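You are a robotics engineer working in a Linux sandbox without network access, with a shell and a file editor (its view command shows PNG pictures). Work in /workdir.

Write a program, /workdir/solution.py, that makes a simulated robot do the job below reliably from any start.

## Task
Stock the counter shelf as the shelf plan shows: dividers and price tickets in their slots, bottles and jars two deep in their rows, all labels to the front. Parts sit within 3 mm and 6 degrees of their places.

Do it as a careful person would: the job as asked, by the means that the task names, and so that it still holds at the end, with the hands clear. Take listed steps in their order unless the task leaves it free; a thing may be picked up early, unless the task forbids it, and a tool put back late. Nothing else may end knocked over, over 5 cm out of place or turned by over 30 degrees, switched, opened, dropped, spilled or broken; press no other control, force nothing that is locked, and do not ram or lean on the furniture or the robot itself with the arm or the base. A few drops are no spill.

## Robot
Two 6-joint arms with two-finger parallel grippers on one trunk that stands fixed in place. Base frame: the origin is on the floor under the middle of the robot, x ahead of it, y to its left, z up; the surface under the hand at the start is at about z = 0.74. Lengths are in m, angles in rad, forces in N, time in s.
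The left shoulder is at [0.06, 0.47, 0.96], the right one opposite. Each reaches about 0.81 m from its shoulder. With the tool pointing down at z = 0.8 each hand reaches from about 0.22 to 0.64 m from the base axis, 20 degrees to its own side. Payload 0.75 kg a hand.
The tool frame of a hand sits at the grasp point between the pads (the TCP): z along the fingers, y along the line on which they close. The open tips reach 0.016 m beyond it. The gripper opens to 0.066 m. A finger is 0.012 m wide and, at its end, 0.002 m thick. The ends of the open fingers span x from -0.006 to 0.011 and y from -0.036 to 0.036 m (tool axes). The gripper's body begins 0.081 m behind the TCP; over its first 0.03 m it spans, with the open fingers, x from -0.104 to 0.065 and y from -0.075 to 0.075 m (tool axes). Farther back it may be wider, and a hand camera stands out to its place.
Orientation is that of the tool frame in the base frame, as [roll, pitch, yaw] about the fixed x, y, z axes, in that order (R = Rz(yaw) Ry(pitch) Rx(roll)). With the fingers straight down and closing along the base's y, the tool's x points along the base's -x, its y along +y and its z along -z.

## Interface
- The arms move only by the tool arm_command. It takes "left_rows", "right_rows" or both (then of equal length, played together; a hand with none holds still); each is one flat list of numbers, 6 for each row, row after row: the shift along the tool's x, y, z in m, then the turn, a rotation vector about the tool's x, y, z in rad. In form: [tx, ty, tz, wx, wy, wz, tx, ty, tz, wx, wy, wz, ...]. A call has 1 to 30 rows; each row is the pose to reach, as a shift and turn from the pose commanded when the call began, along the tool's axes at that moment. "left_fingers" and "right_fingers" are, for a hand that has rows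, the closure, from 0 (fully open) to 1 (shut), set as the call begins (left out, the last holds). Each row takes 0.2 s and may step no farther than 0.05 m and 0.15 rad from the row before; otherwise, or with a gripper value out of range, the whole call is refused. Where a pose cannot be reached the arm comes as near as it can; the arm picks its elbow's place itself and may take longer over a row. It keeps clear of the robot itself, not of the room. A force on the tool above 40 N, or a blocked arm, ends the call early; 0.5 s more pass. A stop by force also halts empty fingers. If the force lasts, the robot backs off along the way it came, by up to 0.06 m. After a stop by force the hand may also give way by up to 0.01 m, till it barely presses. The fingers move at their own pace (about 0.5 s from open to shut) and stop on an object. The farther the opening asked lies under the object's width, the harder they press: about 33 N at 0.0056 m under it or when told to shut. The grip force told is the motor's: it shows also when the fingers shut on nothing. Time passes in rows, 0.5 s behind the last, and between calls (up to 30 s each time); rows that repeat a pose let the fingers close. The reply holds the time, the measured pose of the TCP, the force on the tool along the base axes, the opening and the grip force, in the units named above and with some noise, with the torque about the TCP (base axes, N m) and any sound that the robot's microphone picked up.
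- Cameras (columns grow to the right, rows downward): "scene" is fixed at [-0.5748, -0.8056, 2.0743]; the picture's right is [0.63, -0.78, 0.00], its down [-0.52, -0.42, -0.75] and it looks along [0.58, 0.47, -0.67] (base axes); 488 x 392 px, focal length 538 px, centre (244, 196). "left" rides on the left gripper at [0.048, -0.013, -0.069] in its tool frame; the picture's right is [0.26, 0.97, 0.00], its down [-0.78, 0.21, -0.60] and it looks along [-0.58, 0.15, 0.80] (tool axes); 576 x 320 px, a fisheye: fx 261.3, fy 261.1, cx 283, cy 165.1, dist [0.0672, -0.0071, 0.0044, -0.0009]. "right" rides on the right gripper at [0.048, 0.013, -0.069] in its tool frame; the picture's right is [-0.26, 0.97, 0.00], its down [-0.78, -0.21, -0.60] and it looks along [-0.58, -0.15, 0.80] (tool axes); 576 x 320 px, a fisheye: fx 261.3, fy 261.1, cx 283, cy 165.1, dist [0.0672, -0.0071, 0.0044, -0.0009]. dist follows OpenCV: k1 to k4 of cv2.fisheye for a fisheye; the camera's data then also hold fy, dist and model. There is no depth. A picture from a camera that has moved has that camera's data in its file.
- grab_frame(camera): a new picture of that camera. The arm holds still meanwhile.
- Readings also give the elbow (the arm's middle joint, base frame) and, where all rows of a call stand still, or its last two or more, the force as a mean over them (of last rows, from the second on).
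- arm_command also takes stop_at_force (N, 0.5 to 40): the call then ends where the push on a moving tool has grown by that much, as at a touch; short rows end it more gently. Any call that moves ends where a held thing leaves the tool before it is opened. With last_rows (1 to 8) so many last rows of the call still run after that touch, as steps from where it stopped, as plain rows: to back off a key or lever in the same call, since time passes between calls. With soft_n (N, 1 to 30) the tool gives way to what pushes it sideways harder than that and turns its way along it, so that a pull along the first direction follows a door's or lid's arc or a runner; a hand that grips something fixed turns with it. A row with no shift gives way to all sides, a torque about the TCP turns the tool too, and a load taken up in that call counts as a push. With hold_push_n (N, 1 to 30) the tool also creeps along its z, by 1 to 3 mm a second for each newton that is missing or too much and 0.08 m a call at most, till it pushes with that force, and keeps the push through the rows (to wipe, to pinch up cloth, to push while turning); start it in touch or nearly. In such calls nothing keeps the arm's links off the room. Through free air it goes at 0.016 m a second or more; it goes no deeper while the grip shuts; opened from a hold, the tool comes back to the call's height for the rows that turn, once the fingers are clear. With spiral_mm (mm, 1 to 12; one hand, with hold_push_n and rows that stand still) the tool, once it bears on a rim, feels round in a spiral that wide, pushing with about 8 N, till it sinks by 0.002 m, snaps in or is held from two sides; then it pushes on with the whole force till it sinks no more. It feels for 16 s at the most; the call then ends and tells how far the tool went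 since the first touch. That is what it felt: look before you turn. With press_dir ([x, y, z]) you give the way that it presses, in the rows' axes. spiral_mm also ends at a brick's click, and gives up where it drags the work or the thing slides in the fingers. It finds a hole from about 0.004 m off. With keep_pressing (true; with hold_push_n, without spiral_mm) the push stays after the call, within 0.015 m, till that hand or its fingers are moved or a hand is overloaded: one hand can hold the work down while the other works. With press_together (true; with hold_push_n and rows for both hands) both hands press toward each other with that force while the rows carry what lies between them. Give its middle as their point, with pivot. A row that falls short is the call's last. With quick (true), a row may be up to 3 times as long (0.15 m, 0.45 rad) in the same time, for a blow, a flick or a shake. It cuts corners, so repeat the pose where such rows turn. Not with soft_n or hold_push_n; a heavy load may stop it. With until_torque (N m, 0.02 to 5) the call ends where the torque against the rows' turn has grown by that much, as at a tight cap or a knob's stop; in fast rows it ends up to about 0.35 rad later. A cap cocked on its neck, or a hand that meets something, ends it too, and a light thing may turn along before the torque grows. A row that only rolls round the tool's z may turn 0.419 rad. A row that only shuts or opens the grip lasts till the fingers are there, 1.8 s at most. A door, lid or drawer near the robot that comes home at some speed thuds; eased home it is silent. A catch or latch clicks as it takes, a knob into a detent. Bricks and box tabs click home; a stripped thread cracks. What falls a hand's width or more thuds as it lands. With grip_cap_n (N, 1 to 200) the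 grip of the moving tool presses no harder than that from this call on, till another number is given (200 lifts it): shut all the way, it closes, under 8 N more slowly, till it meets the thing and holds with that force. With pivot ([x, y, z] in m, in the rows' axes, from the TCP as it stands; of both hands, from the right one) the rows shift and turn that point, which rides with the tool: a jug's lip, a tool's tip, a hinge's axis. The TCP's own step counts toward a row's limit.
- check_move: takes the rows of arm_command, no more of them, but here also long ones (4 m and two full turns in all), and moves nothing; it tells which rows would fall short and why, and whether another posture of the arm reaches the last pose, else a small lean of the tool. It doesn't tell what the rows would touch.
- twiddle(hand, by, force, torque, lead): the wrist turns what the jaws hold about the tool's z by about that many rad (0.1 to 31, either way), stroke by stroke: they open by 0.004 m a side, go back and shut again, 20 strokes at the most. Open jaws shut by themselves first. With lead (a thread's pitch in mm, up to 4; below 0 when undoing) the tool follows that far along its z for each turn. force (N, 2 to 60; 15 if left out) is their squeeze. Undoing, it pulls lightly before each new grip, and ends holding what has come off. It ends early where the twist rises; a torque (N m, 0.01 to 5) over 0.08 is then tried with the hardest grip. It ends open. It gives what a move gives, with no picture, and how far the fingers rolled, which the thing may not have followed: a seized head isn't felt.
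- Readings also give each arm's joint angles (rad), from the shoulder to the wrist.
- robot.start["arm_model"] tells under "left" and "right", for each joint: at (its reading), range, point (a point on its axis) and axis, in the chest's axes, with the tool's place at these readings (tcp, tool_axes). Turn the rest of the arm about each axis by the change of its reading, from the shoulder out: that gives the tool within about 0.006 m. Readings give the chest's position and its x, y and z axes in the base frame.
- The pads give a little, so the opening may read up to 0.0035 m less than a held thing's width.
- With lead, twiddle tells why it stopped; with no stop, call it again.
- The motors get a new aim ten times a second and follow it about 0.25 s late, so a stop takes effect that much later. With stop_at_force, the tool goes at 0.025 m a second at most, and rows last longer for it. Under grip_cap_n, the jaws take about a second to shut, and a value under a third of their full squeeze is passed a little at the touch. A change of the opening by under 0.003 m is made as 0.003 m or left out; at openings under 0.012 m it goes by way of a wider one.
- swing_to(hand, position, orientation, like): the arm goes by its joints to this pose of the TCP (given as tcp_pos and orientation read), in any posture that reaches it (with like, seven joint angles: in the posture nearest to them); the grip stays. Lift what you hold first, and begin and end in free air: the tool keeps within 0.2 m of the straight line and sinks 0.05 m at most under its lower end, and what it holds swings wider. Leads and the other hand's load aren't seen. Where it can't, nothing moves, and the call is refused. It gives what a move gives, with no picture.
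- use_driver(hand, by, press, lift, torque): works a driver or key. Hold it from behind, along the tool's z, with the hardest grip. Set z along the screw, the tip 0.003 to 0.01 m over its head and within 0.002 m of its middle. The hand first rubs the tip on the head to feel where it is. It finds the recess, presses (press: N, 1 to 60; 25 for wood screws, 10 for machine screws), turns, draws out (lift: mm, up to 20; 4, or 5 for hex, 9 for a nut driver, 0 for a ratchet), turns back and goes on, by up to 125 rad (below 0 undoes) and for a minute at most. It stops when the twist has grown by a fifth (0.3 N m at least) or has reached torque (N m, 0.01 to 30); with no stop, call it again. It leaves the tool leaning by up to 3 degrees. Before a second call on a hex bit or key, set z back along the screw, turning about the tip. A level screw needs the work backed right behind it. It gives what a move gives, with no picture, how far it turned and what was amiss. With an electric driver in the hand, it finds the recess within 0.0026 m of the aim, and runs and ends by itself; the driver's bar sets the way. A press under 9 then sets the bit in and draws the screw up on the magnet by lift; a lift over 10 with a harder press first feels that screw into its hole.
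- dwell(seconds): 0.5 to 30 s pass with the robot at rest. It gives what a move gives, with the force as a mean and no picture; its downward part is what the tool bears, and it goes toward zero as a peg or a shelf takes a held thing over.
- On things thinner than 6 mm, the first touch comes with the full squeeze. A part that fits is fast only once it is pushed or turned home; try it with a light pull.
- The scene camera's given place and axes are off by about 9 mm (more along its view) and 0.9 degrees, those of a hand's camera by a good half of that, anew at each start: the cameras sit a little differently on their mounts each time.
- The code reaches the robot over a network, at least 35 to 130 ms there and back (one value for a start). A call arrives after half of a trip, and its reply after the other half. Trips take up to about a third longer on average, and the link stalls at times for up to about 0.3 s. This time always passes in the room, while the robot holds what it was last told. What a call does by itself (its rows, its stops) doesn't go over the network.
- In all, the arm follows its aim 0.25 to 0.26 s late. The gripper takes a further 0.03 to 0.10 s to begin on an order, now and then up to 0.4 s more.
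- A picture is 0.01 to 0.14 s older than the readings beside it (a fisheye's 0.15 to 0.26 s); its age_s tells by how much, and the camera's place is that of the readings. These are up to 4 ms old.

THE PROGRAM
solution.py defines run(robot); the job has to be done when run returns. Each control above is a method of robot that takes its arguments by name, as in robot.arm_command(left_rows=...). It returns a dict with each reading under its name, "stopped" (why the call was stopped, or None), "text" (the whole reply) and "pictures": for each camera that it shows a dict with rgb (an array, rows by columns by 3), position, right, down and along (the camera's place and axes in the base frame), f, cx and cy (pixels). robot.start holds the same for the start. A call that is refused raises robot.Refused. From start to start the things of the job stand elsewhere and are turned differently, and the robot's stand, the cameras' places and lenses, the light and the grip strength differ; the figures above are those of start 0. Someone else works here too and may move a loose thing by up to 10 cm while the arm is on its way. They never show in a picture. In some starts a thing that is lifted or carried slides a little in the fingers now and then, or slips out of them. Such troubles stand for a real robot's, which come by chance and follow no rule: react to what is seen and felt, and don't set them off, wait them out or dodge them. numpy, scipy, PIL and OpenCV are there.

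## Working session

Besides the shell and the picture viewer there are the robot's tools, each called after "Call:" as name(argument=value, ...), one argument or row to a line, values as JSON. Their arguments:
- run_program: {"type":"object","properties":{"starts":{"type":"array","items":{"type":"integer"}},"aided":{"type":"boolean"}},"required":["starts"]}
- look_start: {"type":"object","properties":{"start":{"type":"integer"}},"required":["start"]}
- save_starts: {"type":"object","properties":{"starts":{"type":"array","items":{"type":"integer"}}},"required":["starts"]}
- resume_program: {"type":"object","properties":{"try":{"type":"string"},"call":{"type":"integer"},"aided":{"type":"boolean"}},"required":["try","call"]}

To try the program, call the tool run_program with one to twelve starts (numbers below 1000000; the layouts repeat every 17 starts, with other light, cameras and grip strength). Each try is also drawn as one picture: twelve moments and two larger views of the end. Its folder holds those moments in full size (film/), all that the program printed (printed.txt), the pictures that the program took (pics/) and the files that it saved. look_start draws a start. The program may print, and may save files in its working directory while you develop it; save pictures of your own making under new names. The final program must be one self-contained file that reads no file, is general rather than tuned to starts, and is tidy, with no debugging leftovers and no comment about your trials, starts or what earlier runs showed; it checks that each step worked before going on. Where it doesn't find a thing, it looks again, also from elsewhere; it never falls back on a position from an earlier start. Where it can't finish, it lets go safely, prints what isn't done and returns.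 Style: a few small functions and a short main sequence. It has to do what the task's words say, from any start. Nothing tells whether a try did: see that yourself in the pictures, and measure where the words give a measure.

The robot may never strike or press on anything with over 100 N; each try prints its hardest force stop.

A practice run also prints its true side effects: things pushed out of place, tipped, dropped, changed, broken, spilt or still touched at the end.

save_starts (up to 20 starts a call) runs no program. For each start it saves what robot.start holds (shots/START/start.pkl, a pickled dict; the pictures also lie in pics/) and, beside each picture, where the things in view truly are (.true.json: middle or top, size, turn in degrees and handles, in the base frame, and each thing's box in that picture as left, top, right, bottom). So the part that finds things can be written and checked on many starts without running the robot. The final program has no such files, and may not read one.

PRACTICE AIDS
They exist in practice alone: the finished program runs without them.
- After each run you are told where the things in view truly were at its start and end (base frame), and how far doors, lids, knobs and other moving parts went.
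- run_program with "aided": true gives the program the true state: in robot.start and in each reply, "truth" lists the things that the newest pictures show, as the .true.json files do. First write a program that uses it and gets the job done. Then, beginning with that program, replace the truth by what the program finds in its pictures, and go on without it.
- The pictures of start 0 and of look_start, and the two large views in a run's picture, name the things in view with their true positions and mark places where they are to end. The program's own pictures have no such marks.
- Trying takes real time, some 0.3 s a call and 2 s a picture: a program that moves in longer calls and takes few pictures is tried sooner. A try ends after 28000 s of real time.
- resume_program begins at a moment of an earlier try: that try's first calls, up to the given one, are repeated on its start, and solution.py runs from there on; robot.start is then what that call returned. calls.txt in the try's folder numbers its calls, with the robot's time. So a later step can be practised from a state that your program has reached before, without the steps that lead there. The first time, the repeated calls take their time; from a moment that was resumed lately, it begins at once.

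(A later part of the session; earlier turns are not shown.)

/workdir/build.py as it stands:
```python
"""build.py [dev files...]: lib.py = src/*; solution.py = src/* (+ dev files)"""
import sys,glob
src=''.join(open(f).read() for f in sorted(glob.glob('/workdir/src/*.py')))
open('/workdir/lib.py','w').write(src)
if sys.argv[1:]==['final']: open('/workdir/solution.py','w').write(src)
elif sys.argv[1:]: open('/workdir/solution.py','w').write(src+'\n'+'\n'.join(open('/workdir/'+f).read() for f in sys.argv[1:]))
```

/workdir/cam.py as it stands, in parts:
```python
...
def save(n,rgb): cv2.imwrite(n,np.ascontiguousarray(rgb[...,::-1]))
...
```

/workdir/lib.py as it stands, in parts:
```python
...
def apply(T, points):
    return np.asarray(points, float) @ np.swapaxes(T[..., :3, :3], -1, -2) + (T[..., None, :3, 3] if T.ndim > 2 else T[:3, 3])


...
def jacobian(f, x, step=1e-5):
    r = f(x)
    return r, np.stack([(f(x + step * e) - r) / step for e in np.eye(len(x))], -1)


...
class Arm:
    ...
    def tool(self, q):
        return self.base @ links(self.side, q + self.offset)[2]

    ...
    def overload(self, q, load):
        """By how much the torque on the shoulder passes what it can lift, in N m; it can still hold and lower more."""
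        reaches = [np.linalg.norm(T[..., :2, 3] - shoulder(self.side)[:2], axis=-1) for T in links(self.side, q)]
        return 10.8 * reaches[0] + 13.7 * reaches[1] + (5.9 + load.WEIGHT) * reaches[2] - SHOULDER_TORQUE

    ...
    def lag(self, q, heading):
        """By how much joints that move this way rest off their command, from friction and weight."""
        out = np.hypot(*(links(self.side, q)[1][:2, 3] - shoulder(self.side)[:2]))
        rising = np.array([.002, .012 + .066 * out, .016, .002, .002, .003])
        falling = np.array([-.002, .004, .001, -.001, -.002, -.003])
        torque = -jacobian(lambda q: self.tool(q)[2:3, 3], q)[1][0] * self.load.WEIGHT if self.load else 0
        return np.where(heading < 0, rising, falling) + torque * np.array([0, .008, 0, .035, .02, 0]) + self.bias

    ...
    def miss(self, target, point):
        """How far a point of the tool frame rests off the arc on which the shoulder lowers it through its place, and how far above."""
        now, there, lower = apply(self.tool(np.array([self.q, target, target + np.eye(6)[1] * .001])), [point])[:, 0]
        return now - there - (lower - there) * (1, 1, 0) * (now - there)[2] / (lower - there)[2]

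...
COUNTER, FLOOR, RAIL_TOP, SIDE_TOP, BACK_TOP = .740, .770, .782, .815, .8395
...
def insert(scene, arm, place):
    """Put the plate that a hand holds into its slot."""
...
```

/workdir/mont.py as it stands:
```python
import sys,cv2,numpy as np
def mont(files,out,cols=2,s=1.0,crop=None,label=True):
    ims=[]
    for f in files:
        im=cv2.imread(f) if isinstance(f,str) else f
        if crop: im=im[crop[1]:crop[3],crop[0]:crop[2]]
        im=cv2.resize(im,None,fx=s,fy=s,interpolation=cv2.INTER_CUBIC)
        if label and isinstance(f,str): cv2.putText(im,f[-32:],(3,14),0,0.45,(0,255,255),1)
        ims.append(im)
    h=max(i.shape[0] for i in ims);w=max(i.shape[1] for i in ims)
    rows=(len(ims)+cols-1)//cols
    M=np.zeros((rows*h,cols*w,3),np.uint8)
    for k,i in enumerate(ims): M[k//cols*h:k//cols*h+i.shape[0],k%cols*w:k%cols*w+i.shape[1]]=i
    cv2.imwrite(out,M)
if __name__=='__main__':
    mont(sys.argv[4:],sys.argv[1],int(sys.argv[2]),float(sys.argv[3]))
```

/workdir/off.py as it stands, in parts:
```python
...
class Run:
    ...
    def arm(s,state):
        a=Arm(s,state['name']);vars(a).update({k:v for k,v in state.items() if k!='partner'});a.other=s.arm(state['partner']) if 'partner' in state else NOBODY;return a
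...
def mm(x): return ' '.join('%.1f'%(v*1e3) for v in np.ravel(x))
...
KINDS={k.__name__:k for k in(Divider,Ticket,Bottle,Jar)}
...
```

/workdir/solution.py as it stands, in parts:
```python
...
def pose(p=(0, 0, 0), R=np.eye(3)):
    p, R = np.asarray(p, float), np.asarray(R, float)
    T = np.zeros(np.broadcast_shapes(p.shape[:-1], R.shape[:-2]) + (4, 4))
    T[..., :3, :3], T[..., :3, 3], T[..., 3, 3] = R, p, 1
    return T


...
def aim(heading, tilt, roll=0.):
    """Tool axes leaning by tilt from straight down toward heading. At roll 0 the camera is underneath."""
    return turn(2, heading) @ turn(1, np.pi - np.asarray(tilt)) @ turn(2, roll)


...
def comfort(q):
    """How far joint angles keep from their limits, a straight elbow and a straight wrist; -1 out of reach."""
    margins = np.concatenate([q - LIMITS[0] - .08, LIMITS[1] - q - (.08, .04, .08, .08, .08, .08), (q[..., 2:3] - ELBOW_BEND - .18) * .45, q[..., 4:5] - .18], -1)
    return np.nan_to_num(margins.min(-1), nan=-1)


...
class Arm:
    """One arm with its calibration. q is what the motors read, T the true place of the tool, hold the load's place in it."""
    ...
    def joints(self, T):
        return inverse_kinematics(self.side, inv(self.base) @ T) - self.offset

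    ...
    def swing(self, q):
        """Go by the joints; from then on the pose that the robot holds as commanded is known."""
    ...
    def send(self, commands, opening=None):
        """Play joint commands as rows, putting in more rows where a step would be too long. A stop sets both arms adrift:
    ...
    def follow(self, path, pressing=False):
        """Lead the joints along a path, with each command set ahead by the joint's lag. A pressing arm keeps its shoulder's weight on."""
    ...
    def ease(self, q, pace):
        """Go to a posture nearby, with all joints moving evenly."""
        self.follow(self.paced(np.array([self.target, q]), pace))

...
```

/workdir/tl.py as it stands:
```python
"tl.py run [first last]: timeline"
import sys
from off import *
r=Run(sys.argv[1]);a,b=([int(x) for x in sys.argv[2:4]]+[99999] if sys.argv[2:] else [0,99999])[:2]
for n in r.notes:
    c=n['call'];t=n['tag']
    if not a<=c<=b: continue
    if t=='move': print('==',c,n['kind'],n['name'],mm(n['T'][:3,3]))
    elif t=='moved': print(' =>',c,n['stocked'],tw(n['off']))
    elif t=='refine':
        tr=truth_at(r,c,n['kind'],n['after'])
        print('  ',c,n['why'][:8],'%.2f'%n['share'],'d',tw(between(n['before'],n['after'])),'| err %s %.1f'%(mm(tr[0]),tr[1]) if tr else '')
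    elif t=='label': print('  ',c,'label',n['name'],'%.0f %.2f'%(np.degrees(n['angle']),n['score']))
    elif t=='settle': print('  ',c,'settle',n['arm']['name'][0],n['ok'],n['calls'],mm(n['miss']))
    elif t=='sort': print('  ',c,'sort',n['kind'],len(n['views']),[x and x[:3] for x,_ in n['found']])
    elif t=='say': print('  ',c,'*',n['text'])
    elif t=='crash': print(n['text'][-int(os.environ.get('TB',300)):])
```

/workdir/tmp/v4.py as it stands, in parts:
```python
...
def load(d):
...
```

```bash
cd /workdir; export OMP_NUM_THREADS=1 OPENBLAS_NUM_THREADS=1; cat > tmp/c1.py <<'EOF'
"follow by follow: foot against its place, for the set-down in calls a..b"
import sys;sys.path.insert(0,'/workdir')
from off import *
r=Run(sys.argv[1]);a0,b0=int(sys.argv[2]),int(sys.argv[3])
st=[n for n in r.notes if n['tag']=='settle' and n['load'] and a0<=n['call']<=b0][0]
a=r.arm(st['arm']);k=KINDS[st['load']];foot=apply(a.hold,(0,0,-k.HEIGHT))
P=np.round((apply(a.T,foot)[:2]-(.055,0))/(.07,.08))*(.07,.08)+(.055,0);P=np.r_[P,FLOOR]
S={n['call']:n for n in r.notes if n['tag']=='settle'}
for n in r.notes:
    if n['tag']=='follow' and n['load'] and a0<=n['call']<=b0:
        print(n['call'],'foot',mm(apply(a.tool(n['q']),foot)-P),'| tgt',mm(apply(a.tool(n['target']),foot)-P),'| q-t',mm(n['q']-n['target']),'| h',''.join('-+'[int(x>0)] for x in n['heading']),'b',mm(n['bias']),'ov %.1f'%a.overload(n['q'],k),('S'+'!+'[int(S[n['call']]['ok'])]) if n['call'] in S else '')
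EOF
python3 tmp/c1.py 023_start113 664 694; echo; python3 tmp/c1.py 023_start107 546 584;echo; python3 tmp/c1.py 023_start103 720 758
```

```text
674 foot -178.8 -380.5 40.5 | tgt -180.3 -380.9 39.5 | q-t 1.5 -0.2 -2.0 3.2 1.5 -6.2 | h +-+--+ b 0.0 0.0 0.0 0.0 0.0 0.0 ov -5.9 
676 foot -0.0 -1.5 66.3 | tgt -0.5 -1.0 64.2 | q-t -0.8 -7.9 12.4 31.2 -5.6 -34.3 | h ++--++ b 0.0 0.0 0.0 0.0 0.0 0.0 ov 2.5 
681 foot -0.4 -0.2 67.3 | tgt -0.0 -0.0 66.2 | q-t 0.1 -8.4 15.9 32.2 -7.3 -33.0 | h ++--++ b 0.0 0.0 0.0 0.0 0.0 0.0 ov 2.5 
682 foot -0.6 0.6 18.6 | tgt -0.0 0.0 15.2 | q-t 1.6 -5.9 -1.3 -37.8 2.6 37.2 | h ++-+-- b 0.0 0.0 0.0 0.0 0.0 0.0 ov 2.6 
683 foot 0.6 1.1 8.4 | tgt 0.9 0.6 5.7 | q-t 1.4 -6.2 3.9 -7.4 -0.3 2.9 | h ++-+-- b 0.0 0.0 0.0 0.0 0.0 0.0 ov 2.6 
684 foot 0.2 2.0 8.3 | tgt 0.9 0.6 5.7 | q-t 1.5 -1.7 -6.2 -33.3 4.5 32.9 | h ++-+-- b 0.7 -3.1 2.0 -3.7 -0.2 1.4 ov 2.7 
685 foot 0.5 1.6 7.2 | tgt 0.9 0.6 5.7 | q-t 1.5 0.9 -8.2 -38.4 2.6 37.9 | h ++-+-- b 1.4 -4.0 -1.1 -13.7 2.1 11.4 ov 2.7 
686 foot -1.0 0.9 5.1 | tgt 0.9 0.6 5.7 | q-t 1.5 -5.2 10.4 6.6 -0.3 -5.1 | h ++-+-- b 2.2 -3.5 -5.2 -23.7 3.4 21.4 ov 2.6 
687 foot 0.7 0.6 5.6 | tgt 0.9 0.6 5.7 | q-t -0.3 1.1 -3.1 -15.4 2.7 15.9 | h ++-+-- b 2.9 -6.1 -0.0 -20.4 3.2 18.9 ov 2.6 S+
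688 foot 2.0 0.2 3.2 | tgt 0.0 0.0 1.4 | q-t -0.5 1.2 -3.0 24.6 -4.3 -26.1 | h ++-+-- b 2.9 -6.1 -0.0 -20.4 3.2 18.9 ov 2.7 
689 foot 2.1 0.3 2.4 | tgt -0.4 -0.3 -0.6 | q-t -0.6 0.4 -2.7 38.5 -5.3 -38.1 | h ++-+-- b 2.9 -6.1 -0.0 -20.4 3.2 18.9 ov 2.7 
690 foot 2.0 0.4 1.2 | tgt -0.6 -0.4 -1.7 | q-t -0.6 1.4 -3.7 45.6 -5.4 -45.1 | h ++-+-- b 2.9 -6.1 -0.0 -20.4 3.2 18.9 ov 2.7 

554 foot -69.1 -78.4 64.3 | tgt -69.9 -80.2 65.5 | q-t -2.1 0.2 4.7 -8.1 0.2 7.3 | h ---++- b 0.0 0.0 0.0 0.0 0.0 0.0 ov -0.9 
555 foot 0.4 1.0 69.1 | tgt -0.3 0.1 64.9 | q-t -1.6 -9.0 3.7 -0.5 -0.6 -3.6 | h -+---- b 0.0 0.0 0.0 0.0 0.0 0.0 ov 0.0 
559 foot 2.2 -0.5 70.7 | tgt -0.0 0.0 66.2 | q-t -2.4 -5.5 -2.3 -3.0 -3.2 -1.5 | h ---+-- b 0.0 0.0 0.0 0.0 0.0 0.0 ov 0.1 
560 foot 1.0 0.5 18.8 | tgt -0.0 -0.0 15.2 | q-t -1.5 -8.6 6.9 -5.7 -1.5 8.0 | h -++--+ b 0.0 0.0 0.0 0.0 0.0 0.0 ov 0.2 
561 foot 0.3 2.4 8.1 | tgt 0.8 -1.1 5.6 | q-t -0.8 -8.1 8.2 0.6 6.5 -8.9 | h -++--+ b 0.0 0.0 0.0 0.0 0.0 0.0 ov 0.2 
562 foot 2.0 -1.9 8.1 | tgt 0.8 -1.1 5.6 | q-t -0.8 -3.8 1.2 -4.4 -2.1 7.1 | h -+---+ b -0.4 -4.1 4.1 0.3 3.3 -4.5 ov 0.3 
563 foot 2.7 -1.8 7.4 | tgt 0.8 -1.1 5.6 | q-t -0.9 3.2 -11.2 2.4 4.6 -3.9 | h -+---+ b -0.8 -6.0 4.7 -1.9 2.2 -0.9 ov 0.3 
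564 foot 1.6 -1.6 6.3 | tgt 0.8 -1.1 5.6 | q-t -0.8 0.6 -3.5 0.7 -0.6 -1.9 | h -+---+ b -1.2 -4.4 -0.9 -0.7 4.5 -2.9 ov 0.3 S+
565 foot 2.6 -2.9 5.2 | tgt -0.1 0.1 0.7 | q-t -0.1 -3.0 -4.1 -10.5 -3.4 10.1 | h -+---+ b -1.2 -4.4 -0.9 -0.7 4.5 -2.9 ov 0.3 
566 foot 1.5 -2.3 1.6 | tgt -0.8 1.1 -3.2 | q-t -0.3 -4.5 -4.1 -6.5 -5.2 8.1 | h -+---+ b -1.2 -4.4 -0.9 -0.7 4.5 -2.9 ov 0.3 
567 foot 1.2 -1.0 12.8 | tgt 0.0 -0.0 15.2 | q-t -0.7 7.8 -4.9 -5.7 -3.3 6.0 | h ---++- b -1.2 -4.4 -0.9 -0.7 4.5 -2.9 ov 0.3 
568 foot 2.7 -3.2 9.5 | tgt 0.8 -1.1 5.6 | q-t -0.3 -3.2 -4.3 -3.5 -0.8 7.1 | h -+---+ b -1.2 -4.4 -0.9 -0.7 4.5 -2.9 ov 0.3 
569 foot 1.3 -2.4 6.5 | tgt 0.8 -1.1 5.6 | q-t -0.1 -2.0 2.0 -4.5 -5.3 5.1 | h -+---+ b -1.4 -6.0 -3.1 -2.5 4.1 0.6 ov 0.3 
570 foot -0.0 0.4 4.6 | tgt 0.8 -1.1 5.6 | q-t -0.2 0.7 -0.1 5.9 3.6 -6.9 | h -+---+ b -1.4 -7.0 -2.1 -4.7 1.5 3.1 ov 0.3 
571 foot 0.8 -1.5 4.7 | tgt 0.8 -1.1 5.6 | q-t 0.0 1.8 -0.4 -1.2 -2.3 0.1 | h -+---+ b -1.5 -6.7 -2.1 -1.7 3.2 -0.3 ov 0.3 S+
572 foot 1.2 -2.2 4.7 | tgt 0.2 -0.3 2.3 | q-t -0.0 -3.2 -0.8 -3.3 -3.8 5.1 | h -+---+ b -1.5 -6.7 -2.1 -1.7 3.2 -0.3 ov 0.3 
573 foot 0.6 -1.3 -0.1 | tgt -0.4 0.6 -1.2 | q-t 0.2 1.1 -4.4 -3.5 -3.8 -1.9 | h -+---+ b -1.5 -6.7 -2.1 -1.7 3.2 -0.3 ov 0.3 
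574 foot 0.9 -0.4 11.2 | tgt -0.0 0.0 15.2 | q-t -0.2 11.0 -5.1 -7.8 -3.1 -1.0 | h ---++- b -1.5 -6.7 -2.1 -1.7 3.2 -0.3 ov 0.3 
575 foot 2.2 -2.4 6.8 | tgt 0.8 -1.1 5.6 | q-t 0.0 1.4 -4.4 -4.5 -0.8 3.1 | h -+---+ b -1.5 -6.7 -2.1 -1.7 3.2 -0.3 ov 0.3 
576 foot -0.0 -0.1 4.8 | tgt 0.8 -1.1 5.6 | q-t 0.2 -0.0 1.1 3.7 1.3 -6.9 | h -+---+ b -1.5 -6.0 -4.3 -4.0 2.9 1.2 ov 0.3 
577 foot 0.5 -0.3 4.6 | tgt 0.8 -1.1 5.6 | q-t 0.0 1.9 -1.1 2.6 3.2 0.1 | h -+---+ b -1.4 -6.0 -3.8 -2.2 3.5 -2.3 ov 0.3 S+
578 foot 0.6 -0.8 2.7 | tgt 0.2 -0.3 2.3 | q-t 0.5 1.1 -2.5 -1.2 1.7 3.1 | h -+---+ b -1.4 -6.0 -3.8 -2.2 3.5 -2.3 ov 0.3 
579 foot 1.1 -1.6 2.7 | tgt -0.1 0.1 0.8 | q-t 0.7 -0.6 -2.1 -6.0 -0.4 10.1 | h -+---+ b -1.4 -6.0 -3.8 -2.2 3.5 -2.3 ov 0.3 
580 foot 0.6 -2.2 1.6 | tgt -0.4 0.5 -0.7 | q-t 0.5 -1.9 -2.9 -3.3 -5.5 1.1 | h -+---+ b -1.4 -6.0 -3.8 -2.2 3.5 -2.3 ov 0.3 

730 foot -2.2 1.7 65.5 | tgt -4.5 0.4 65.5 | q-t -2.8 2.5 -1.5 -6.5 1.7 0.3 | h ---++- b 0.0 0.0 0.0 0.0 0.0 0.0 ov -1.0 
731 foot 0.0 0.9 68.9 | tgt -0.3 0.1 65.2 | q-t 0.6 -9.1 8.4 -10.7 -0.2 2.9 | h -+---- b 0.0 0.0 0.0 0.0 0.0 0.0 ov -1.0 
735 foot 1.7 0.9 68.9 | tgt -0.0 0.0 66.2 | q-t -2.4 -5.0 3.4 -8.3 -2.1 -0.6 | h --+--- b 0.0 0.0 0.0 0.0 0.0 0.0 ov -0.9 
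736 foot 0.2 2.6 17.2 | tgt 0.0 0.0 15.2 | q-t -1.4 -6.0 2.0 10.3 6.0 -10.0 | h -++--+ b 0.0 0.0 0.0 0.0 0.0 0.0 ov -0.7 
737 foot 2.3 -0.0 8.9 | tgt 0.7 -1.2 5.6 | q-t -1.3 -5.7 3.2 -5.7 4.4 2.1 | h -++--+ b 0.0 0.0 0.0 0.0 0.0 0.0 ov -0.7 
738 foot 2.0 -0.5 8.2 | tgt 0.7 -1.2 5.6 | q-t -1.5 -3.4 -1.6 2.4 3.4 -4.9 | h -+---+ b -0.7 -2.9 1.6 -2.8 2.2 1.1 ov -0.7 
739 foot 1.9 -1.5 6.5 | tgt 0.7 -1.2 5.6 | q-t -1.1 1.9 -7.5 6.4 3.3 -4.9 | h -+---+ b -1.4 -4.6 0.8 -1.6 3.9 -1.4 ov -0.6 
740 foot 0.7 -1.4 6.4 | tgt 0.7 -1.2 5.6 | q-t 0.9 -0.3 -1.7 2.4 3.2 0.1 | h -+---+ b -2.0 -3.6 -2.9 1.6 5.6 -3.8 ov -0.7 S+
741 foot 0.1 -1.8 2.2 | tgt -0.1 0.2 0.6 | q-t 1.1 -1.0 -2.1 -2.8 -0.8 7.1 | h -+---+ b -2.0 -3.6 -2.9 1.6 5.6 -3.8 ov -0.7 
742 foot 0.1 -2.6 1.8 | tgt -0.2 0.4 -0.3 | q-t 0.9 -1.7 -2.4 -4.9 -3.5 9.1 | h -+---+ b -2.0 -3.6 -2.9 1.6 5.6 -3.8 ov -0.6 
743 foot 0.5 -2.8 1.9 | tgt -0.3 0.6 -0.9 | q-t 0.4 -2.0 -3.9 -4.7 -3.9 9.1 | h -+---+ b -2.0 -3.6 -2.9 1.6 5.6 -3.8 ov -0.6 
744 foot -0.9 -0.1 11.5 | tgt 0.0 0.0 15.2 | q-t 0.9 7.7 -4.6 5.4 -0.8 -8.0 | h ---++- b -2.0 -3.6 -2.9 1.6 5.6 -3.8 ov -0.7 
745 foot 1.2 -3.8 7.3 | tgt 0.7 -1.2 5.6 | q-t 0.9 -0.1 -3.6 -4.7 -2.3 5.1 | h -+---+ b -2.0 -3.6 -2.9 1.6 5.6 -3.8 ov -0.6 
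746 foot -0.7 -0.9 4.4 | tgt 0.7 -1.2 5.6 | q-t 0.9 -0.6 3.3 2.3 -2.2 -1.9 | h -+---+ b -1.5 -3.7 -4.7 -0.8 4.4 -1.2 ov -0.7 
747 foot -0.2 -0.8 6.3 | tgt 0.7 -1.2 5.6 | q-t 0.4 -3.7 2.8 4.2 -0.7 -3.9 | h -+---+ b -1.0 -4.0 -3.1 0.4 3.3 -2.2 ov -0.7 
748 foot 0.9 -1.6 5.3 | tgt 0.7 -1.2 5.6 | q-t 0.2 1.8 -1.4 -2.6 -0.5 -1.9 | h -+---+ b -0.9 -5.8 -1.7 2.5 3.0 -4.1 ov -0.7 S+
749 foot 1.4 -2.5 3.4 | tgt 0.1 -0.1 1.7 | q-t 0.1 0.2 -2.0 -11.7 -2.7 10.1 | h -+---+ b -0.9 -5.8 -1.7 2.5 3.0 -4.1 ov -0.6 
750 foot 1.4 -2.0 1.3 | tgt -0.3 0.5 -0.5 | q-t -0.3 0.8 -3.4 -11.6 -2.5 9.1 | h -+---+ b -0.9 -5.8 -1.7 2.5 3.0 -4.1 ov -0.6 
751 foot 0.3 -0.5 11.5 | tgt -0.0 0.0 15.2 | q-t -0.0 10.1 -6.1 -1.5 -0.9 -1.0 | h ---++- b -0.9 -5.8 -1.7 2.5 3.0 -4.1 ov -0.7 
752 foot 1.1 -2.1 6.5 | tgt 0.7 -1.2 5.6 | q-t -0.1 0.6 -5.5 6.4 1.2 -3.9 | h -+---+ b -0.9 -5.8 -1.7 2.5 3.0 -4.1 ov -0.6 S+
753 foot 1.6 -3.1 3.9 | tgt -0.1 0.2 0.5 | q-t -0.4 -1.7 -5.2 -7.5 -3.4 7.1 | h -+---+ b -0.9 -5.8 -1.7 2.5 3.0 -4.1 ov -0.6 
754 foot 1.3 -2.8 0.8 | tgt -0.5 1.0 -2.1 | q-t -1.0 -0.7 -6.0 -7.7 -5.8 9.1 | h -+---+ b -0.9 -5.8 -1.7 2.5 3.0 -4.1 ov -0.6 
```

```bash
cd /workdir; export OMP_NUM_THREADS=1 OPENBLAS_NUM_THREADS=1; python3 tl.py 023_start103 585 660 | cut -c1-200
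```

```text
   587 set_down 0.81 d -0.8 -0.0 0.4/-0.0 -0.0 -0.0 | err -0.1 -0.1 0.4 1.4
   587 label cheese 170 0.35
 => 587 True -0.9 -0.1 0.4/-0.0 -0.0 0.4
== 587 Jar cheese 90.7 -398.2 832.0
   590 look_clo 0.88 d 0.1 0.2 0.2/0.0 0.0 -0.0 | err -34.3 -239.0 -25.8 91.0
   590 label cheese -111 0.90
   590 * pick r tilt 40 heading 39 cam under
   593 take 0.97 d 0.1 -0.4 0.1/0.0 -0.0 -0.0 | err -34.6 -238.9 -25.7 -20.0
   596 settle r True 2 0.2 0.5 0.3
 => 598 False 237.6 -33.8 11.3/0.4 0.1 -21.1
   598 * TROUBLE the right arm has stopped: stopped in row 12 (right hand): the held thing left the tool; the commanded pose is now the measured one @move_container>pick>rise>trace>follow>send
   606 sort Jar 1 ['che', 'tan']
   608 sort Jar 2 ['tan', 'che']
   610 sort Jar 3 ['tan', 'che']
== 610 Jar cheese 83.3 -397.2 832.3
   612 look_clo 0.86 d 0.1 -0.1 0.1/0.0 0.0 0.0 | err -41.6 -238.3 -25.6 91.0
   612 label cheese -121 0.88
   612 * pick r tilt 40 heading -16 cam over
   616 take 0.83 d -0.5 0.2 -0.0/0.0 0.0 -0.0 | err -41.1 -238.0 -25.6 -30.0
   619 settle r True 2 -0.2 -0.4 -0.3
 => 621 False 236.6 31.6 3.7/0.2 0.2 -30.9
   621 * TROUBLE the right arm has stopped: stopped in row 10 (right hand): the held thing left the tool; the commanded pose is now the measured one @move_container>pick>rise>trace>follow>send
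   629 sort Jar 1 ['tan', 'che']
   631 sort Jar 2 ['tan', 'che']
   633 sort Jar 3 ['tan', 'che']
== 633 Jar tandoori 99.6 -314.4 832.3
   635 look_clo 0.83 d -0.0 0.1 -0.0/-0.0 0.0 -0.0 | err -25.5 -155.3 -25.8 91.0
   635 label tandoori -140 0.92
   635 * pick r tilt 30 heading 0 cam under
   638 take 0.80 d 0.3 -0.3 -0.2/-0.0 0.0 0.0 | err -25.9 -155.3 -26.0 -49.0
   641 settle r True 2 -0.0 -0.9 -0.0
 => 643 False 314.6 -23.5 10.8/0.6 0.4 -49.8
   643 * TROUBLE the right arm has stopped: stopped in row 7 (right hand): the held thing left the tool; the commanded pose is now the measured one @move_container>pick>rise>trace>follow>send
   651 sort Jar 1 ['tan', 'che']
   653 sort Jar 2 ['tan', 'che']
   655 sort Jar 3 ['tan', 'che']
== 655 Jar tandoori 99.3 -313.9 832.1
   657 look_clo 0.94 d -0.2 -0.3 0.4/-0.0 0.0 -0.0 | err -25.9 -155.1 -25.5 91.0
   657 label tandoori -138 0.92
   657 * pick r tilt 40 heading -43 cam over
```

```bash
cd /workdir; export OMP_NUM_THREADS=1 OPENBLAS_NUM_THREADS=1; cat > tmp/c2.py <<'EOF'
"creep of the joints: at rest after a carry, and during the shoulder's descent"
import sys;sys.path.insert(0,'/workdir')
from off import *
A=[];B=[]
for d in sorted(glob.glob('/workdir/runs/023_*')):
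    r=Run(d);N=r.notes
    for i,n in enumerate(N):
        if n['tag']=='follow' and n['load'] in('Jar','Bottle'):
            c=n['call'];h=n['name'];j=c+1
            while j<len(r.log) and h+'_rows' not in r.log[j][1] and r.log[j][1].get('hand')!=h: j+=1
            if j-c>2:
                q=lambda c:np.delete(r.log[c][2][h+'_joint angles'],2)
                A.append(np.r_[(q(j-1)-q(c))*n['heading']*1e3,n['q'][4]])
        if n['tag']=='settle' and n['load'] in('Jar','Bottle'):
            F=[];k=i+1
            while N[k]['tag']=='follow' and N[k]['load'] and N[k]['target'][1]>(F[-1]['target'] if F else n['arm']['target'])[1] and abs(np.delete(N[k]['target']-n['arm']['target'],1)).max()<1e-9: F.append(N[k]);k+=1
            if F:
                a=r.arm(n['arm']);foot=apply(a.hold,(0,0,-KINDS[n['load']].HEIGHT));q0=a.q;q1=F[-1]['q']
                m=lambda q:(setattr(a,'q',q),a.miss(a.target,foot))[1]
                dm=(m(q1)-m(q0))[:2]*1e3
                B.append(np.r_[(q1-q0)*a.heading*1e3,q0[4],dm,len(F),n['load']=='Jar',(a.command-q0)*a.heading*1e3,n['calls']])
A=np.array(A);B=np.array(B);np.save('/workdir/tmp/c2.npy',B)
for lo,hi in (0,.3),(.3,.5),(.5,.8),(.8,1.2),(1.2,3):
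    s=(A[:,6]>=lo)&(A[:,6]<hi);t=(B[:,6]>=lo)&(B[:,6]<hi)
    print('q5',lo,hi,'rest n',s.sum(),A[s,:6].mean(0).round(1),A[s,:6].std(0).round(1))
    print('      descent n',t.sum(),B[t,:6].mean(0).round(1),B[t,:6].std(0).round(1),'foot rms',np.sqrt((B[t,7:9]**2).sum(1).mean()).round(2),'cmd-q',B[t,11:17].mean(0).round(0))
EOF
python3 tmp/c2.py; python3 - <<'EOF'
import sys;sys.path.insert(0,'/workdir')
from off import *
r=Run('023_start103')
for c in 597,598,620,621,642,643,661,662,663,664:
    x=r.log[c][2];print(c,r.log[c][0],x.get('right_opening'),x.get('right_finger_force'),x.get('right_tcp_pos'),x.get('right_force'),(x.get('stopped') or '')[:60], [l for l in x['text'].split('\n') if 'sound' in l or 'heard' in l])
EOF
```

```text
597 arm_command 0.051 29.9 [0.5162, -0.3812, 0.8321] [0.5, 0.9, 4.7]  []
598 arm_command 0.0 16.7 [0.5178, -0.3805, 0.8697] [0.2, 0.2, -0.2] stopped in row 12 (right hand): the held thing left the tool []
620 arm_command 0.0512 30.3 [0.4992, -0.3687, 0.825] [0.2, 0.0, 5.5]  []
621 arm_command 0.0 16.3 [0.5027, -0.3674, 0.8547] [0.6, -0.6, -2.5] stopped in row 10 (right hand): the held thing left the tool []
642 arm_command 0.051 30.0 [0.5253, -0.2892, 0.8332] [0.8, 0.4, 4.2]  []
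643 arm_command 0.0 17.2 [0.5278, -0.2886, 0.8701] [1.7, 0.4, 0.1] stopped in row 7 (right hand): the held thing left the tool; []
661 grab_frame None None None None  []
662 arm_command 0.0654 0.0 [0.519, -0.2797, 0.8251] [-3.9, -2.2, 0.5]  []
663 arm_command 0.0654 0.1 [0.5193, -0.2796, 0.8251] [-3.4, -1.6, 2.2]  []
664 arm_command 0.051 30.4 [0.5197, -0.2794, 0.8252] [-3.0, -2.7, 2.0]  []Traceback (most recent call last):
  File "/workdir/tmp/c2.py", line 13, in <module>
    A.append(np.r_[(q(j-1)-q(c))*n['heading']*1e3,n['q'][4]])
                    ~^^^^^
  File "/workdir/tmp/c2.py", line 12, in <lambda>
    q=lambda c:np.delete(r.log[c][2][h+'_joint angles'],2)
                         ~~~~~~~~~~~^^^^^^^^^^^^^^^^^^^
KeyError: 'left_joint angles'
```

```bash
cd /workdir; export OMP_NUM_THREADS=1 OPENBLAS_NUM_THREADS=1; sed -i "s/while j<len(r.log) and h+'_rows'/while j<len(r.log) and h+'_rows'/; s/            if j-c>2:/            while h+'_joint angles' not in r.log[j-1][2]: j-=1\n            if j-c>2:/" tmp/c2.py; python3 tmp/c2.py; python3 - <<'EOF'
import sys;sys.path.insert(0,'/workdir')
from off import *
for d in sorted(glob.glob('/workdir/runs/01[7-9]_*')+glob.glob('/workdir/runs/02[1-3]_*')):
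    try: r=Run(d)
    except Exception as e: continue
    out=[]
    for c,(nm,a,x) in enumerate(r.log):
        if 'left the tool' in (x.get('stopped') or ''):
            h='left' if '(left' in x['stopped'] else 'right'
            j=c-1
            while a and r.log[j][1].get(h+'_fingers')!=1.0: j-=1
            y=r.log[j][2];mv=[n for n in r.notes if n['tag']=='move' and n['call']<=c][-1]
            out.append('%d %s%s +%d dz%.0f F%.0f'%(c,mv['kind'][0],h[0],c-j,(x[h+'_tcp_pos'][2]-y[h+'_tcp_pos'][2])*1e3,y[h+'_finger_force']))
    if out: print(d[-12:],out)
EOF
```

```text
q5 0 0.3 rest n 2 [0.  2.5 6.5 1.  1.5 1. ] [0.  0.5 0.5 1.  0.5 1. ]
      descent n 2 [-0.4 10.4  1.8 21.   7.1 20. ] [ 0.1  0.5  1.2 40.   1.  41. ] foot rms 2.0 cmd-q [ -1. -12.  13.  19.  10.  16.]
q5 0.3 0.5 rest n 7 [0.9 2.9 5.9 1.  1.6 1. ] [0.8 1.  1.1 1.2 1.3 1.2]
      descent n 105 [0.  7.8 2.9 2.2 3.9 1.8] [ 0.7  2.6  2.6 11.6  4.1 11.9] foot rms 1.21 cmd-q [  0. -10.  -1.   3.   6.   0.]
q5 0.5 0.8 rest n 14 [0.7 2.6 4.6 0.1 1.  0.4] [1.  1.2 1.3 0.3 1.1 0.9]
      descent n 84 [0.1 7.1 3.2 3.6 3.6 3.3] [0.6 2.5 3.6 6.6 4.1 7.3] foot rms 1.17 cmd-q [ -0. -12.  -1.   7.   7.   3.]
q5 0.8 1.2 rest n 3 [2.  3.7 4.7 2.3 2.7 3. ] [1.4 0.5 1.7 2.1 3.1 2.9]
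      descent n 35 [0.  7.1 4.1 3.6 4.2 3.7] [0.5 3.5 3.4 3.1 3.6 5. ] foot rms 1.21 cmd-q [ -0. -13.   1.  12.   5.   4.]
q5 1.2 3 rest n 10 [1.  3.7 4.9 0.6 2.  0.7] [1.  1.2 1.8 0.9 1.1 0.9]
      descent n 35 [-0.1  8.2  3.9  3.6  2.9  4.1] [0.9 3.3 4.2 3.9 2.7 4.3] foot rms 1.43 cmd-q [ -0. -13.   1.  17.   2.   3.]
/018_start37 ['436 Bl +1 dz59 F34']
/018_start38 ['401 Bl +17 dz-5 F30']
/019_start53 ['496 Jr +1 dz33 F29']
/019_start62 ['1275 Jr +1 dz62 F20', '1396 Jr +1 dz34 F20']
/021_start70 ['535 Bl +1 dz30 F34', '632 Jr +2 dz119 F33']
022_start100 ['340 Bl +1 dz26 F32']
/022_start85 ['571 Jr +1 dz22 F33', '594 Jr +3 dz135 F32']
/022_start88 ['697 Jr +1 dz40 F21']
/022_start97 ['534 Bl +1 dz40 F33', '584 Bl +1 dz38 F33', '712 Bl +1 dz36 F33']
023_start103 ['598 Jr +1 dz38 F30', '621 Jr +1 dz30 F30', '643 Jr +1 dz37 F30']
023_start107 ['399 Bl +1 dz54 F33']
```

```bash
cd /workdir; export OMP_NUM_THREADS=1 OPENBLAS_NUM_THREADS=1; cat > tmp/c3.py <<'EOF'
import sys;sys.path.insert(0,'/workdir')
from off import *
B=[]
for d in sorted(glob.glob('/workdir/runs/023_*')):
    r=Run(d);N=r.notes
    for i,n in enumerate(N):
        if n['tag']=='settle' and n['load'] in('Jar','Bottle'):
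            F=[];k=i+1
            while N[k]['tag']=='follow' and N[k]['load'] and N[k]['target'][1]>(F[-1]['target'] if F else n['arm']['target'])[1] and abs(np.delete(N[k]['target']-n['arm']['target'],1)).max()<1e-9: F.append(N[k]);k+=1
            a=r.arm(n['arm']);a.load=KINDS[n['load']];Q=np.array([a.q]+[f['q'] for f in F]);C=np.array([N[i-1]['command']]+[f['command'] for f in F])
            foot=apply(a.hold,(0,0,-a.load.HEIGHT));b=a.bias;a.bias=0*b
            B.append(dict(Q=Q,C=C,h=a.heading,calls=n['calls'],ok=n['ok'],mid=a.lag(a.q,np.outer((1,-1),np.ones(6))).mean(0),t=[r.log[c][2]['time'] for c in [n['call']]+[f['call'] for f in F]],jar=n['load']=='Jar',
              J=jacobian(lambda q:apply(a.tool(q),foot),a.q)[1],z=[apply(a.tool(q),foot)[2] for q in Q],prev=N[i-2]['q'],tgt=a.target))
pickle.dump(B,open('/workdir/tmp/c3.pkl','wb'))
EOF
python3 tmp/c3.py; python3 - <<'EOF'
import pickle,numpy as np
np.set_printoptions(precision=1,suppress=True,linewidth=160)
B=pickle.load(open('/workdir/tmp/c3.pkl','rb'))
B=[b for b in B if b['Q'][0,4]>.3 and b['ok']]
for k in 1,2,3:
    S=[b for b in B if len(b['Q'])>k]
    D=np.array([(b['Q'][k]-b['Q'][k-1])*b['h'] for b in S])*1e3;C=np.array([(b['C'][k]-b['C'][k-1])*b['h'] for b in S])*1e3
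    print('step',k,len(S),'dq',D.mean(0),D.std(0),'dc',C.mean(0),'dt %.2f'%np.mean([b['t'][k]-b['t'][k-1] for b in S]))
for name,f in ('first',lambda b:b['calls']==1),('later',lambda b:b['calls']>1):
    S=[b for b in B if len(b['Q'])>1 and f(b)]
    D=np.array([(b['Q'][-1]-b['Q'][0])*b['h'] for b in S])*1e3
    R=np.array([(b['C'][0]+b['mid']-b['Q'][0])*b['h'] for b in S])*1e3
    print(name,len(S),D.mean(0),D.std(0),'drive',R.mean(0),R.std(0))
    for j in 2,3,4,5:
        p=np.polyfit(R[:,j],D[:,j],1);print('   j',j,p.round(2).tolist(),'resid %.1f'%np.std(D[:,j]-np.polyval(p,R[:,j])))
    for sg in -1,1: print('   heading',sg,[ '%.1f'%D[np.array([b['h'][j]==sg for b in S]),j].mean() for j in (2,3,4,5)])
EOF
```

```text
step 1 222 dq [0.  6.5 3.  3.5 3.7 3.8] [0.5 2.8 3.  8.1 3.6 8.6] dc [ 0.   7.8  0.  -0.  -0.1  0. ] dt 1.34
step 2 85 dq [ 0.1  2.7  1.1  0.3  0.6 -0.6] [0.3 2.3 2.7 4.1 2.5 5.1] dc [ 0.   2.5  0.  -0.  -0.   0. ] dt 1.03
step 3 15 dq [-0.   1.   0.9  1.4  1.   0.9] [0.2 1.2 1.3 3.5 1.5 5.1] dc [ 0.   1.7  0.  -0.  -0.   0. ] dt 0.98
first 24 [0.2 8.3 5.6 7.8 6.9 8.7] [0.4 3.2 3.1 8.4 4.  8. ] drive [ 0.6 24.1  8.6  3.3  4.9  6.5] [1.5 2.8 5.3 8.2 3.  8.5]
   j 2 [0.38, 2.27] resid 2.3
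   j 3 [0.39, 6.54] resid 7.8
   j 4 [0.68, 3.57] resid 3.5
   j 5 [0.38, 6.24] resid 7.3
   heading -1 ['2.3', '7.2', '7.1', '11.7']
   heading 1 ['6.2', '9.3', '5.9', '7.4']
later 198 [0.  7.5 3.3 3.1 3.7 3. ] [0.6 2.7 3.2 8.  3.6 8.6] drive [-0.  25.5  6.   0.4  1.8  2. ] [1.6 3.  4.9 7.  4.4 7.9]
   j 2 [0.34, 1.28] resid 2.8
   j 3 [0.61, 2.88] resid 6.7
   j 4 [0.41, 2.91] resid 3.1
   j 5 [0.64, 1.72] resid 7.0
   heading -1 ['2.6', '3.7', '3.6', '2.0']
   heading 1 ['3.4', '2.1', '3.9', '3.6']
```

```bash
cd /workdir; cp solution.py tmp/solution_023.py; cat > dev/creep.py <<'EOF'


@recorded
def run(robot):
    arm = Arm(robot, 'left'); arm.other = Arm(robot, 'right'); arm.other.other = arm
    T = pose((.5, .12, .95), aim(-.3, 1.0, np.pi))
    q = arm.joints(T)
    if np.isnan(q).any() or comfort(q) < 0: q = arm.joints(pose((.5, .12, .95), aim(-.3, 1.0, 0)))
    print(q)
    arm.swing(q)
    rng = np.random.default_rng(0)
    out = {}
    for trial in range(12):
        mode = trial % 3
        back = np.array([0, -.015, .014, .014, .014, .014]) * np.r_[1, 1, rng.choice([-1, 1], 4)]
        path = [q + back * s for s in (1, 1, .7, .45, .25, .1, 0)]
        arm.follow(path + [q] * (6 if mode == 2 else 0))
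        Q = [arm.q]
        for k in range(3):
            if mode == 0 or mode == 2 and k == 0 and False:
                arm.send([arm.command] * 3)
            else:
                arm.ease(arm.target + np.eye(6)[1] * .004, .002)
            Q.append(arm.q)
        Q = np.array(Q)
        out.setdefault(mode, []).append(np.r_[[(Q[0] - q) * -np.sign(back)], np.diff(Q, axis=0) * -np.sign(back)][:, 2:] * 1e3)
    for mode, name in enumerate(('still', 'descend', 'dwell+descend')):
        print(name, np.mean(out[mode], 0).round(1).tolist())
EOF
python3 build.py dev/rec.py dev/creep.py
```

```text
(no output)
```

Call:
run_program(
  starts=[107],
  aided=true,
)

```text
start 107: the program ran to its end; ended at 77 s after 49 calls; force stops 0; side effects: none; picture: runs/024_start107/film.png
truly, at the start (base frame, m): shelf divider middle [0.359, 0.473, 0.778], turned 14.0 degrees; shelf divider middle [0.368, 0.436, 0.778], turned 14.0 degrees; shelf divider middle [0.377, 0.399, 0.778], turned 14.0 degrees; shelf divider middle [0.386, 0.362, 0.778], turned 14.0 degrees; herb price ticket middle [0.331, 0.188, 0.772], turned -96.0 degrees; cheese price ticket middle [0.323, 0.105, 0.772], turned -96.0 degrees; coriander price ticket middle [0.314, 0.023, 0.772], turned -96.0 degrees; tandoori price ticket middle [0.306, -0.06, 0.772], turned -96.0 degrees; coriander sauce bottle middle [0.576, 0.44, 0.842], turned -78.0 degrees; coriander sauce bottle middle [0.546, 0.37, 0.842], turned -123.0 degrees; coriander sauce bottle middle [0.646, 0.41, 0.842], turned -163.0 degrees; coriander sauce bottle middle [0.616, 0.34, 0.842], turned -93.0 degrees; herb dip jar middle [0.382, -0.301, 0.788], turned -99.0 degrees; tandoori dip jar middle [0.412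, -0.379, 0.788], turned -54.0 degrees; cheese dip jar middle [0.462, -0.27, 0.788], turned -29.0 degrees; herb dip jar middle [0.492, -0.349, 0.788], turned -64.0 degrees
truly, at the end (base frame, m): shelf divider middle [0.359, 0.473, 0.778], turned 14.0 degrees; shelf divider middle [0.368, 0.436, 0.778], turned 14.0 degrees; shelf divider middle [0.377, 0.399, 0.778], turned 14.0 degrees; shelf divider middle [0.386, 0.362, 0.778], turned 14.0 degrees; herb price ticket middle [0.331, 0.188, 0.772], turned -96.0 degrees; cheese price ticket middle [0.323, 0.105, 0.772], turned -96.0 degrees; coriander price ticket middle [0.314, 0.023, 0.772], turned -96.0 degrees; tandoori price ticket middle [0.306, -0.06, 0.772], turned -96.0 degrees; coriander sauce bottle middle [0.576, 0.44, 0.842], turned -78.0 degrees; coriander sauce bottle middle [0.546, 0.37, 0.842], turned -123.0 degrees; coriander sauce bottle middle [0.646, 0.41, 0.842], turned -163.0 degrees; coriander sauce bottle middle [0.616, 0.34, 0.842], turned -93.0 degrees; herb dip jar middle [0.382, -0.301, 0.788], turned -99.0 degrees; tandoori dip jar middle [0.412, -0.379, 0.788], turned -54.0 degrees; cheese dip jar middle [0.462, -0.27, 0.788], turned -29.0 degrees; herb dip jar middle [0.492, -0.349, 0.788], turned -64.0 degrees
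[ 0.8215  0.3496  1.7977 -1.4397  0.4366 -1.4143]
still [[1.3, -2.6, 0.1, 7.9], [0.9, -0.5, 0.0, 0.0], [1.2, -0.0, 0.2, 0.0], [0.3, -5.2, 0.1, -4.7]]
descend [[2.1, -2.5, -2.7, 0.7], [0.9, 8.0, 2.2, -2.0], [0.4, -3.3, 0.8, 14.5], [0.5, 1.8, 1.2, -11.5]]
dwell+descend [[-0.5, 8.8, -0.0, -4.4], [0.7, -1.0, 2.0, 9.0], [0.4, -8.0, -0.5, -3.5], [0.6, 3.9, -0.5, 3.3]]
```

```bash
cd /workdir; python3 - <<'EOF'
import sys;sys.path.insert(0,'/workdir')
import pickle,numpy as np
np.set_printoptions(precision=1,suppress=True,linewidth=160)
LOG,N=pickle.load(open('/workdir/runs/024_start107/log.pkl','rb'))
q0=np.array([0.8215,0.3496,1.7977,-1.4397,0.4366,-1.4143])
for c,(nm,a,x) in enumerate(LOG[1:38],1):
    q=np.delete(x['left_joint angles'],2)
    print(c,len(a.get('left_rows',[]))//6,'%.2f'%x['time'],(q-q0)*1e3,np.round(x['left_tcp_pos'],4).tolist(),x['left_orientation'])
EOF
```

```text
1 0 2.40 [ 4.5  3.4 -3.7 15.7  5.4 -4.7] [0.4992, 0.1187, 0.9487] [3.129, -0.993, -0.283]
2 8 4.60 [ -1.5  -0.6  -3.7  13.7  -1.6 -11.7] [0.5003, 0.1197, 0.9512] [3.133, -0.998, -0.292]
3 3 5.80 [ -1.5  -0.6  -5.7  13.7  -1.6 -11.7] [0.5006, 0.1196, 0.9514] [3.133, -0.998, -0.292]
4 3 6.90 [ -1.5  -0.6  -6.7  13.7  -1.6 -11.7] [0.5008, 0.1194, 0.9516] [3.131, -0.998, -0.29]
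5 3 8.10 [ -1.5  -0.6  -6.7  13.7  -1.6 -11.7] [0.5012, 0.1189, 0.9518] [3.131, -1.0, -0.29]
6 8 10.30 [-1.5 -0.6  0.3 -0.3 -0.6  2.3] [0.5003, 0.121, 0.9497] [3.138, -0.998, -0.293]
7 3 11.50 [-1.5  3.4  1.3 -9.3 -0.6 11.3] [0.5006, 0.1209, 0.9481] [3.14, -0.998, -0.295]
8 3 12.60 [-1.5  8.4  1.3 -5.3 -0.6  9.3] [0.5002, 0.1212, 0.9454] [-3.141, -0.993, -0.295]
9 3 13.80 [-1.5 10.4  1.3  1.7 -0.6  4.3] [0.4998, 0.1214, 0.9431] [-3.138, -0.988, -0.299]
10 15 17.50 [ -1.5   1.4   1.3 -12.3  -1.6  11.3] [0.5006, 0.1203, 0.9495] [-3.14, -1.002, -0.302]
11 3 18.70 [-1.5  4.4  1.3 -0.3 -3.6 -2.7] [0.4999, 0.1205, 0.9465] [-3.135, -0.993, -0.307]
12 3 19.80 [-1.5  8.4  1.3 -5.3 -3.6  4.3] [0.5, 0.1204, 0.9452] [-3.136, -0.993, -0.305]
13 3 21.00 [-1.5 13.4  1.3  1.7 -1.6 -0.7] [0.4996, 0.1209, 0.9415] [-3.131, -0.985, -0.309]
14 8 23.20 [-1.5 -0.6 -5.7  6.7  1.4 -6.7] [0.5013, 0.12, 0.9515] [3.138, -1.0, -0.293]
15 3 24.40 [-1.5 -0.6 -5.7  8.7  1.4 -6.7] [0.5015, 0.1198, 0.9518] [3.136, -1.002, -0.293]
16 3 25.50 [-1.5  1.4 -6.7  8.7  1.4 -6.7] [0.5017, 0.1195, 0.952] [3.136, -1.002, -0.291]
17 3 26.70 [-1.5  1.4 -6.7  8.7  1.4 -6.7] [0.5017, 0.1195, 0.952] [3.135, -1.002, -0.291]
18 8 28.90 [-1.5  1.4 -3.7 -2.3  1.4  0.3] [0.5014, 0.1202, 0.9511] [-3.14, -1.004, -0.299]
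19 3 30.10 [ -1.5   3.4  -5.7 -14.3   1.4  13.3] [0.5022, 0.1197, 0.9513] [3.14, -1.007, -0.295]
20 3 31.20 [ -1.5   8.4  -5.7   6.7  -1.6 -11.7] [0.501, 0.1194, 0.9471] [-3.135, -0.995, -0.307]
21 3 32.40 [-1.5 10.4 -6.7 -0.3 -1.6 -4.7] [0.5014, 0.1192, 0.9467] [-3.133, -0.995, -0.309]
22 14 35.80 [-1.5 -0.6  1.3 -3.3 -1.6  9.3] [0.5001, 0.1208, 0.9496] [3.131, -1.0, -0.286]
23 3 37.00 [ -1.5   3.4   1.3 -16.3  -0.6  23.3] [0.5006, 0.1206, 0.9485] [3.131, -1.0, -0.286]
24 3 38.10 [-1.5 10.4  1.3  4.7  1.4 -0.7] [0.4998, 0.1216, 0.9434] [-3.133, -0.988, -0.302]
25 3 39.30 [-1.5 11.4  1.3 -9.3  1.4 13.3] [0.5002, 0.1213, 0.9433] [-3.136, -0.991, -0.3]
26 9 41.70 [ -1.5   1.4   0.3 -19.3  -0.6  23.3] [0.5013, 0.1198, 0.9509] [3.129, -1.007, -0.286]
27 3 42.90 [ -1.5   1.4   0.3 -19.3  -0.6  23.3] [0.5009, 0.1198, 0.9502] [3.129, -1.005, -0.286]
28 3 44.00 [ -1.5   1.4   1.3 -19.3  -1.6  23.3] [0.5007, 0.12, 0.9497] [3.131, -1.004, -0.288]
29 3 45.20 [-1.5  3.4  1.3  1.7 -1.6  4.3] [0.5, 0.1208, 0.9479] [3.133, -0.995, -0.289]
30 8 47.40 [-1.5  1.4 -5.7  6.7  3.4 -6.7] [0.5013, 0.1204, 0.9508] [3.142, -1.0, -0.295]
31 3 48.50 [-1.5  4.4 -6.7 -3.3  3.4  6.3] [0.5022, 0.12, 0.9501] [3.138, -1.003, -0.291]
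32 3 49.70 [ -1.5   8.4  -6.7 -21.3   3.4  25.3] [0.5026, 0.1191, 0.9495] [3.133, -1.007, -0.286]
33 3 50.90 [-1.5 11.4 -6.7 -2.3 -1.6  0.3] [0.5014, 0.1186, 0.9467] [-3.138, -0.997, -0.304]
34 14 54.30 [ -1.5   1.4   0.3 -16.3  -1.6  13.3] [0.5008, 0.1198, 0.9503] [-3.14, -1.003, -0.302]
35 3 55.50 [-1.5  4.4  0.3 -9.3 -1.6  7.3] [0.5006, 0.1201, 0.9476] [-3.138, -0.998, -0.304]
36 3 56.60 [-1.5  8.4  0.3 -5.3 -1.6  0.3] [0.5004, 0.1205, 0.9453] [-3.128, -0.993, -0.314]
37 3 57.80 [-1.5 11.4  1.3 -2.3 -1.6 -2.7] [0.5, 0.1207, 0.9429] [-3.124, -0.988, -0.316]
```

```bash
cd /workdir; export OMP_NUM_THREADS=1 OPENBLAS_NUM_THREADS=1; cat > tmp/c4.py <<'EOF'
"miss by attempt in the settles with a container"
import sys;sys.path.insert(0,'/workdir')
from off import *
M={}
for d in sorted(glob.glob('/workdir/runs/'+sys.argv[1])):
    r=Run(d);N=r.notes
    for i,n in enumerate(N):
        if n['tag']=='settle' and n['load'] in('Jar','Bottle'):
            a=r.arm(n['arm']);k=KINDS[n['load']];foot=apply(a.hold,(0,0,-k.HEIGHT))
            for j,f in enumerate(N[i-n['calls']:i]):
                M.setdefault((n['load'],j),[]).append((apply(a.tool(f['q']),foot)-apply(a.tool(f['target']),foot))*1e3)
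for key in sorted(M):
    v=np.array(M[key]);h=np.hypot(v[:,0],v[:,1]);print(key,len(v),'h rms %.2f'%np.sqrt((h**2).mean()),'z %.1f %.1f'%(v[:,2].mean(),v[:,2].std()),'pass',[round(float((np.linalg.norm(v/(np.array([.9,.9,1.8])*s),axis=1)<1).mean()),2) for s in (1,1.3,1.6)])
EOF
python3 tmp/c4.py '023_*'; python3 - <<'EOF'
import pickle,numpy as np
R=pickle.load(open('/workdir/tmp/b7_023.pkl','rb'))
for jar in 0,1:
    S=[x for x in R if x['jar']==jar and x['shelf'] and not np.isnan(x['true']).any()]
    z=np.array([x['F'][1][2] for x in S]);e=np.array([x['true']-x['F'][1][:2] for x in S])
    for lo,hi in (-9,0),(0,.6),(.6,1.2),(1.2,9):
        s=(z>=lo)&(z<hi);print(jar,lo,hi,s.sum(),e[s].mean(0).round(2),e[s].std(0).round(2))
    print([ (x['run'],x['call'],(x['true']-x['F'][1][:2]).round(1).tolist(),round(x['tilt'])) for x in S if np.linalg.norm(x['true']-x['F'][1][:2])>2.5])
EOF
```

```text
('Bottle', 0) 120 h rms 1.65 z 2.4 1.9 pass [0.06, 0.13, 0.24]
('Bottle', 1) 110 h rms 1.58 z 0.9 1.4 pass [0.18, 0.32, 0.43]
('Bottle', 2) 90 h rms 1.36 z 0.5 1.3 pass [0.21, 0.4, 0.52]
('Bottle', 3) 69 h rms 1.57 z -0.1 1.4 pass [0.26, 0.42, 0.58]
('Bottle', 4) 51 h rms 1.31 z -0.1 1.2 pass [0.31, 0.57, 0.63]
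('Bottle', 5) 35 h rms 1.57 z -0.1 1.4 pass [0.29, 0.51, 0.54]
('Jar', 0) 141 h rms 1.67 z 2.4 1.6 pass [0.09, 0.18, 0.26]
('Jar', 1) 127 h rms 1.46 z 1.2 1.4 pass [0.13, 0.26, 0.43]
('Jar', 2) 104 h rms 1.19 z 0.6 1.3 pass [0.26, 0.53, 0.68]
('Jar', 3) 66 h rms 1.15 z 0.2 1.1 pass [0.38, 0.56, 0.71]
('Jar', 4) 36 h rms 1.28 z 0.4 1.2 pass [0.39, 0.5, 0.64]
('Jar', 5) 21 h rms 1.04 z 0.5 1.0 pass [0.33, 0.57, 0.81]
0 -9 0 9 [ 0.27 -0.31] [0.5  0.96]
0 0 0.6 25 [-0.26 -0.86] [1.25 1.43]
0 0.6 1.2 22 [ 0.11 -0.2 ] [0.69 0.93]
0 1.2 9 22 [-0.11 -0.25] [1.1  1.29]
[('102', 490, [-2.7, -0.6], 79), ('112', 712, [-5.6, -7.2], 47), ('113', 381, [1.2, -2.2], 60), ('113', 640, [-2.7, -4.2], 38)]
1 -9 0 16 [ 0.27 -0.15] [0.56 0.62]
1 0 0.6 37 [ 0.15 -0.06] [0.69 0.59]
1 0.6 1.2 15 [0.02 0.09] [0.6  0.44]
1 1.2 9 3 [-0.99  0.69] [0.92 0.43]
[]
```

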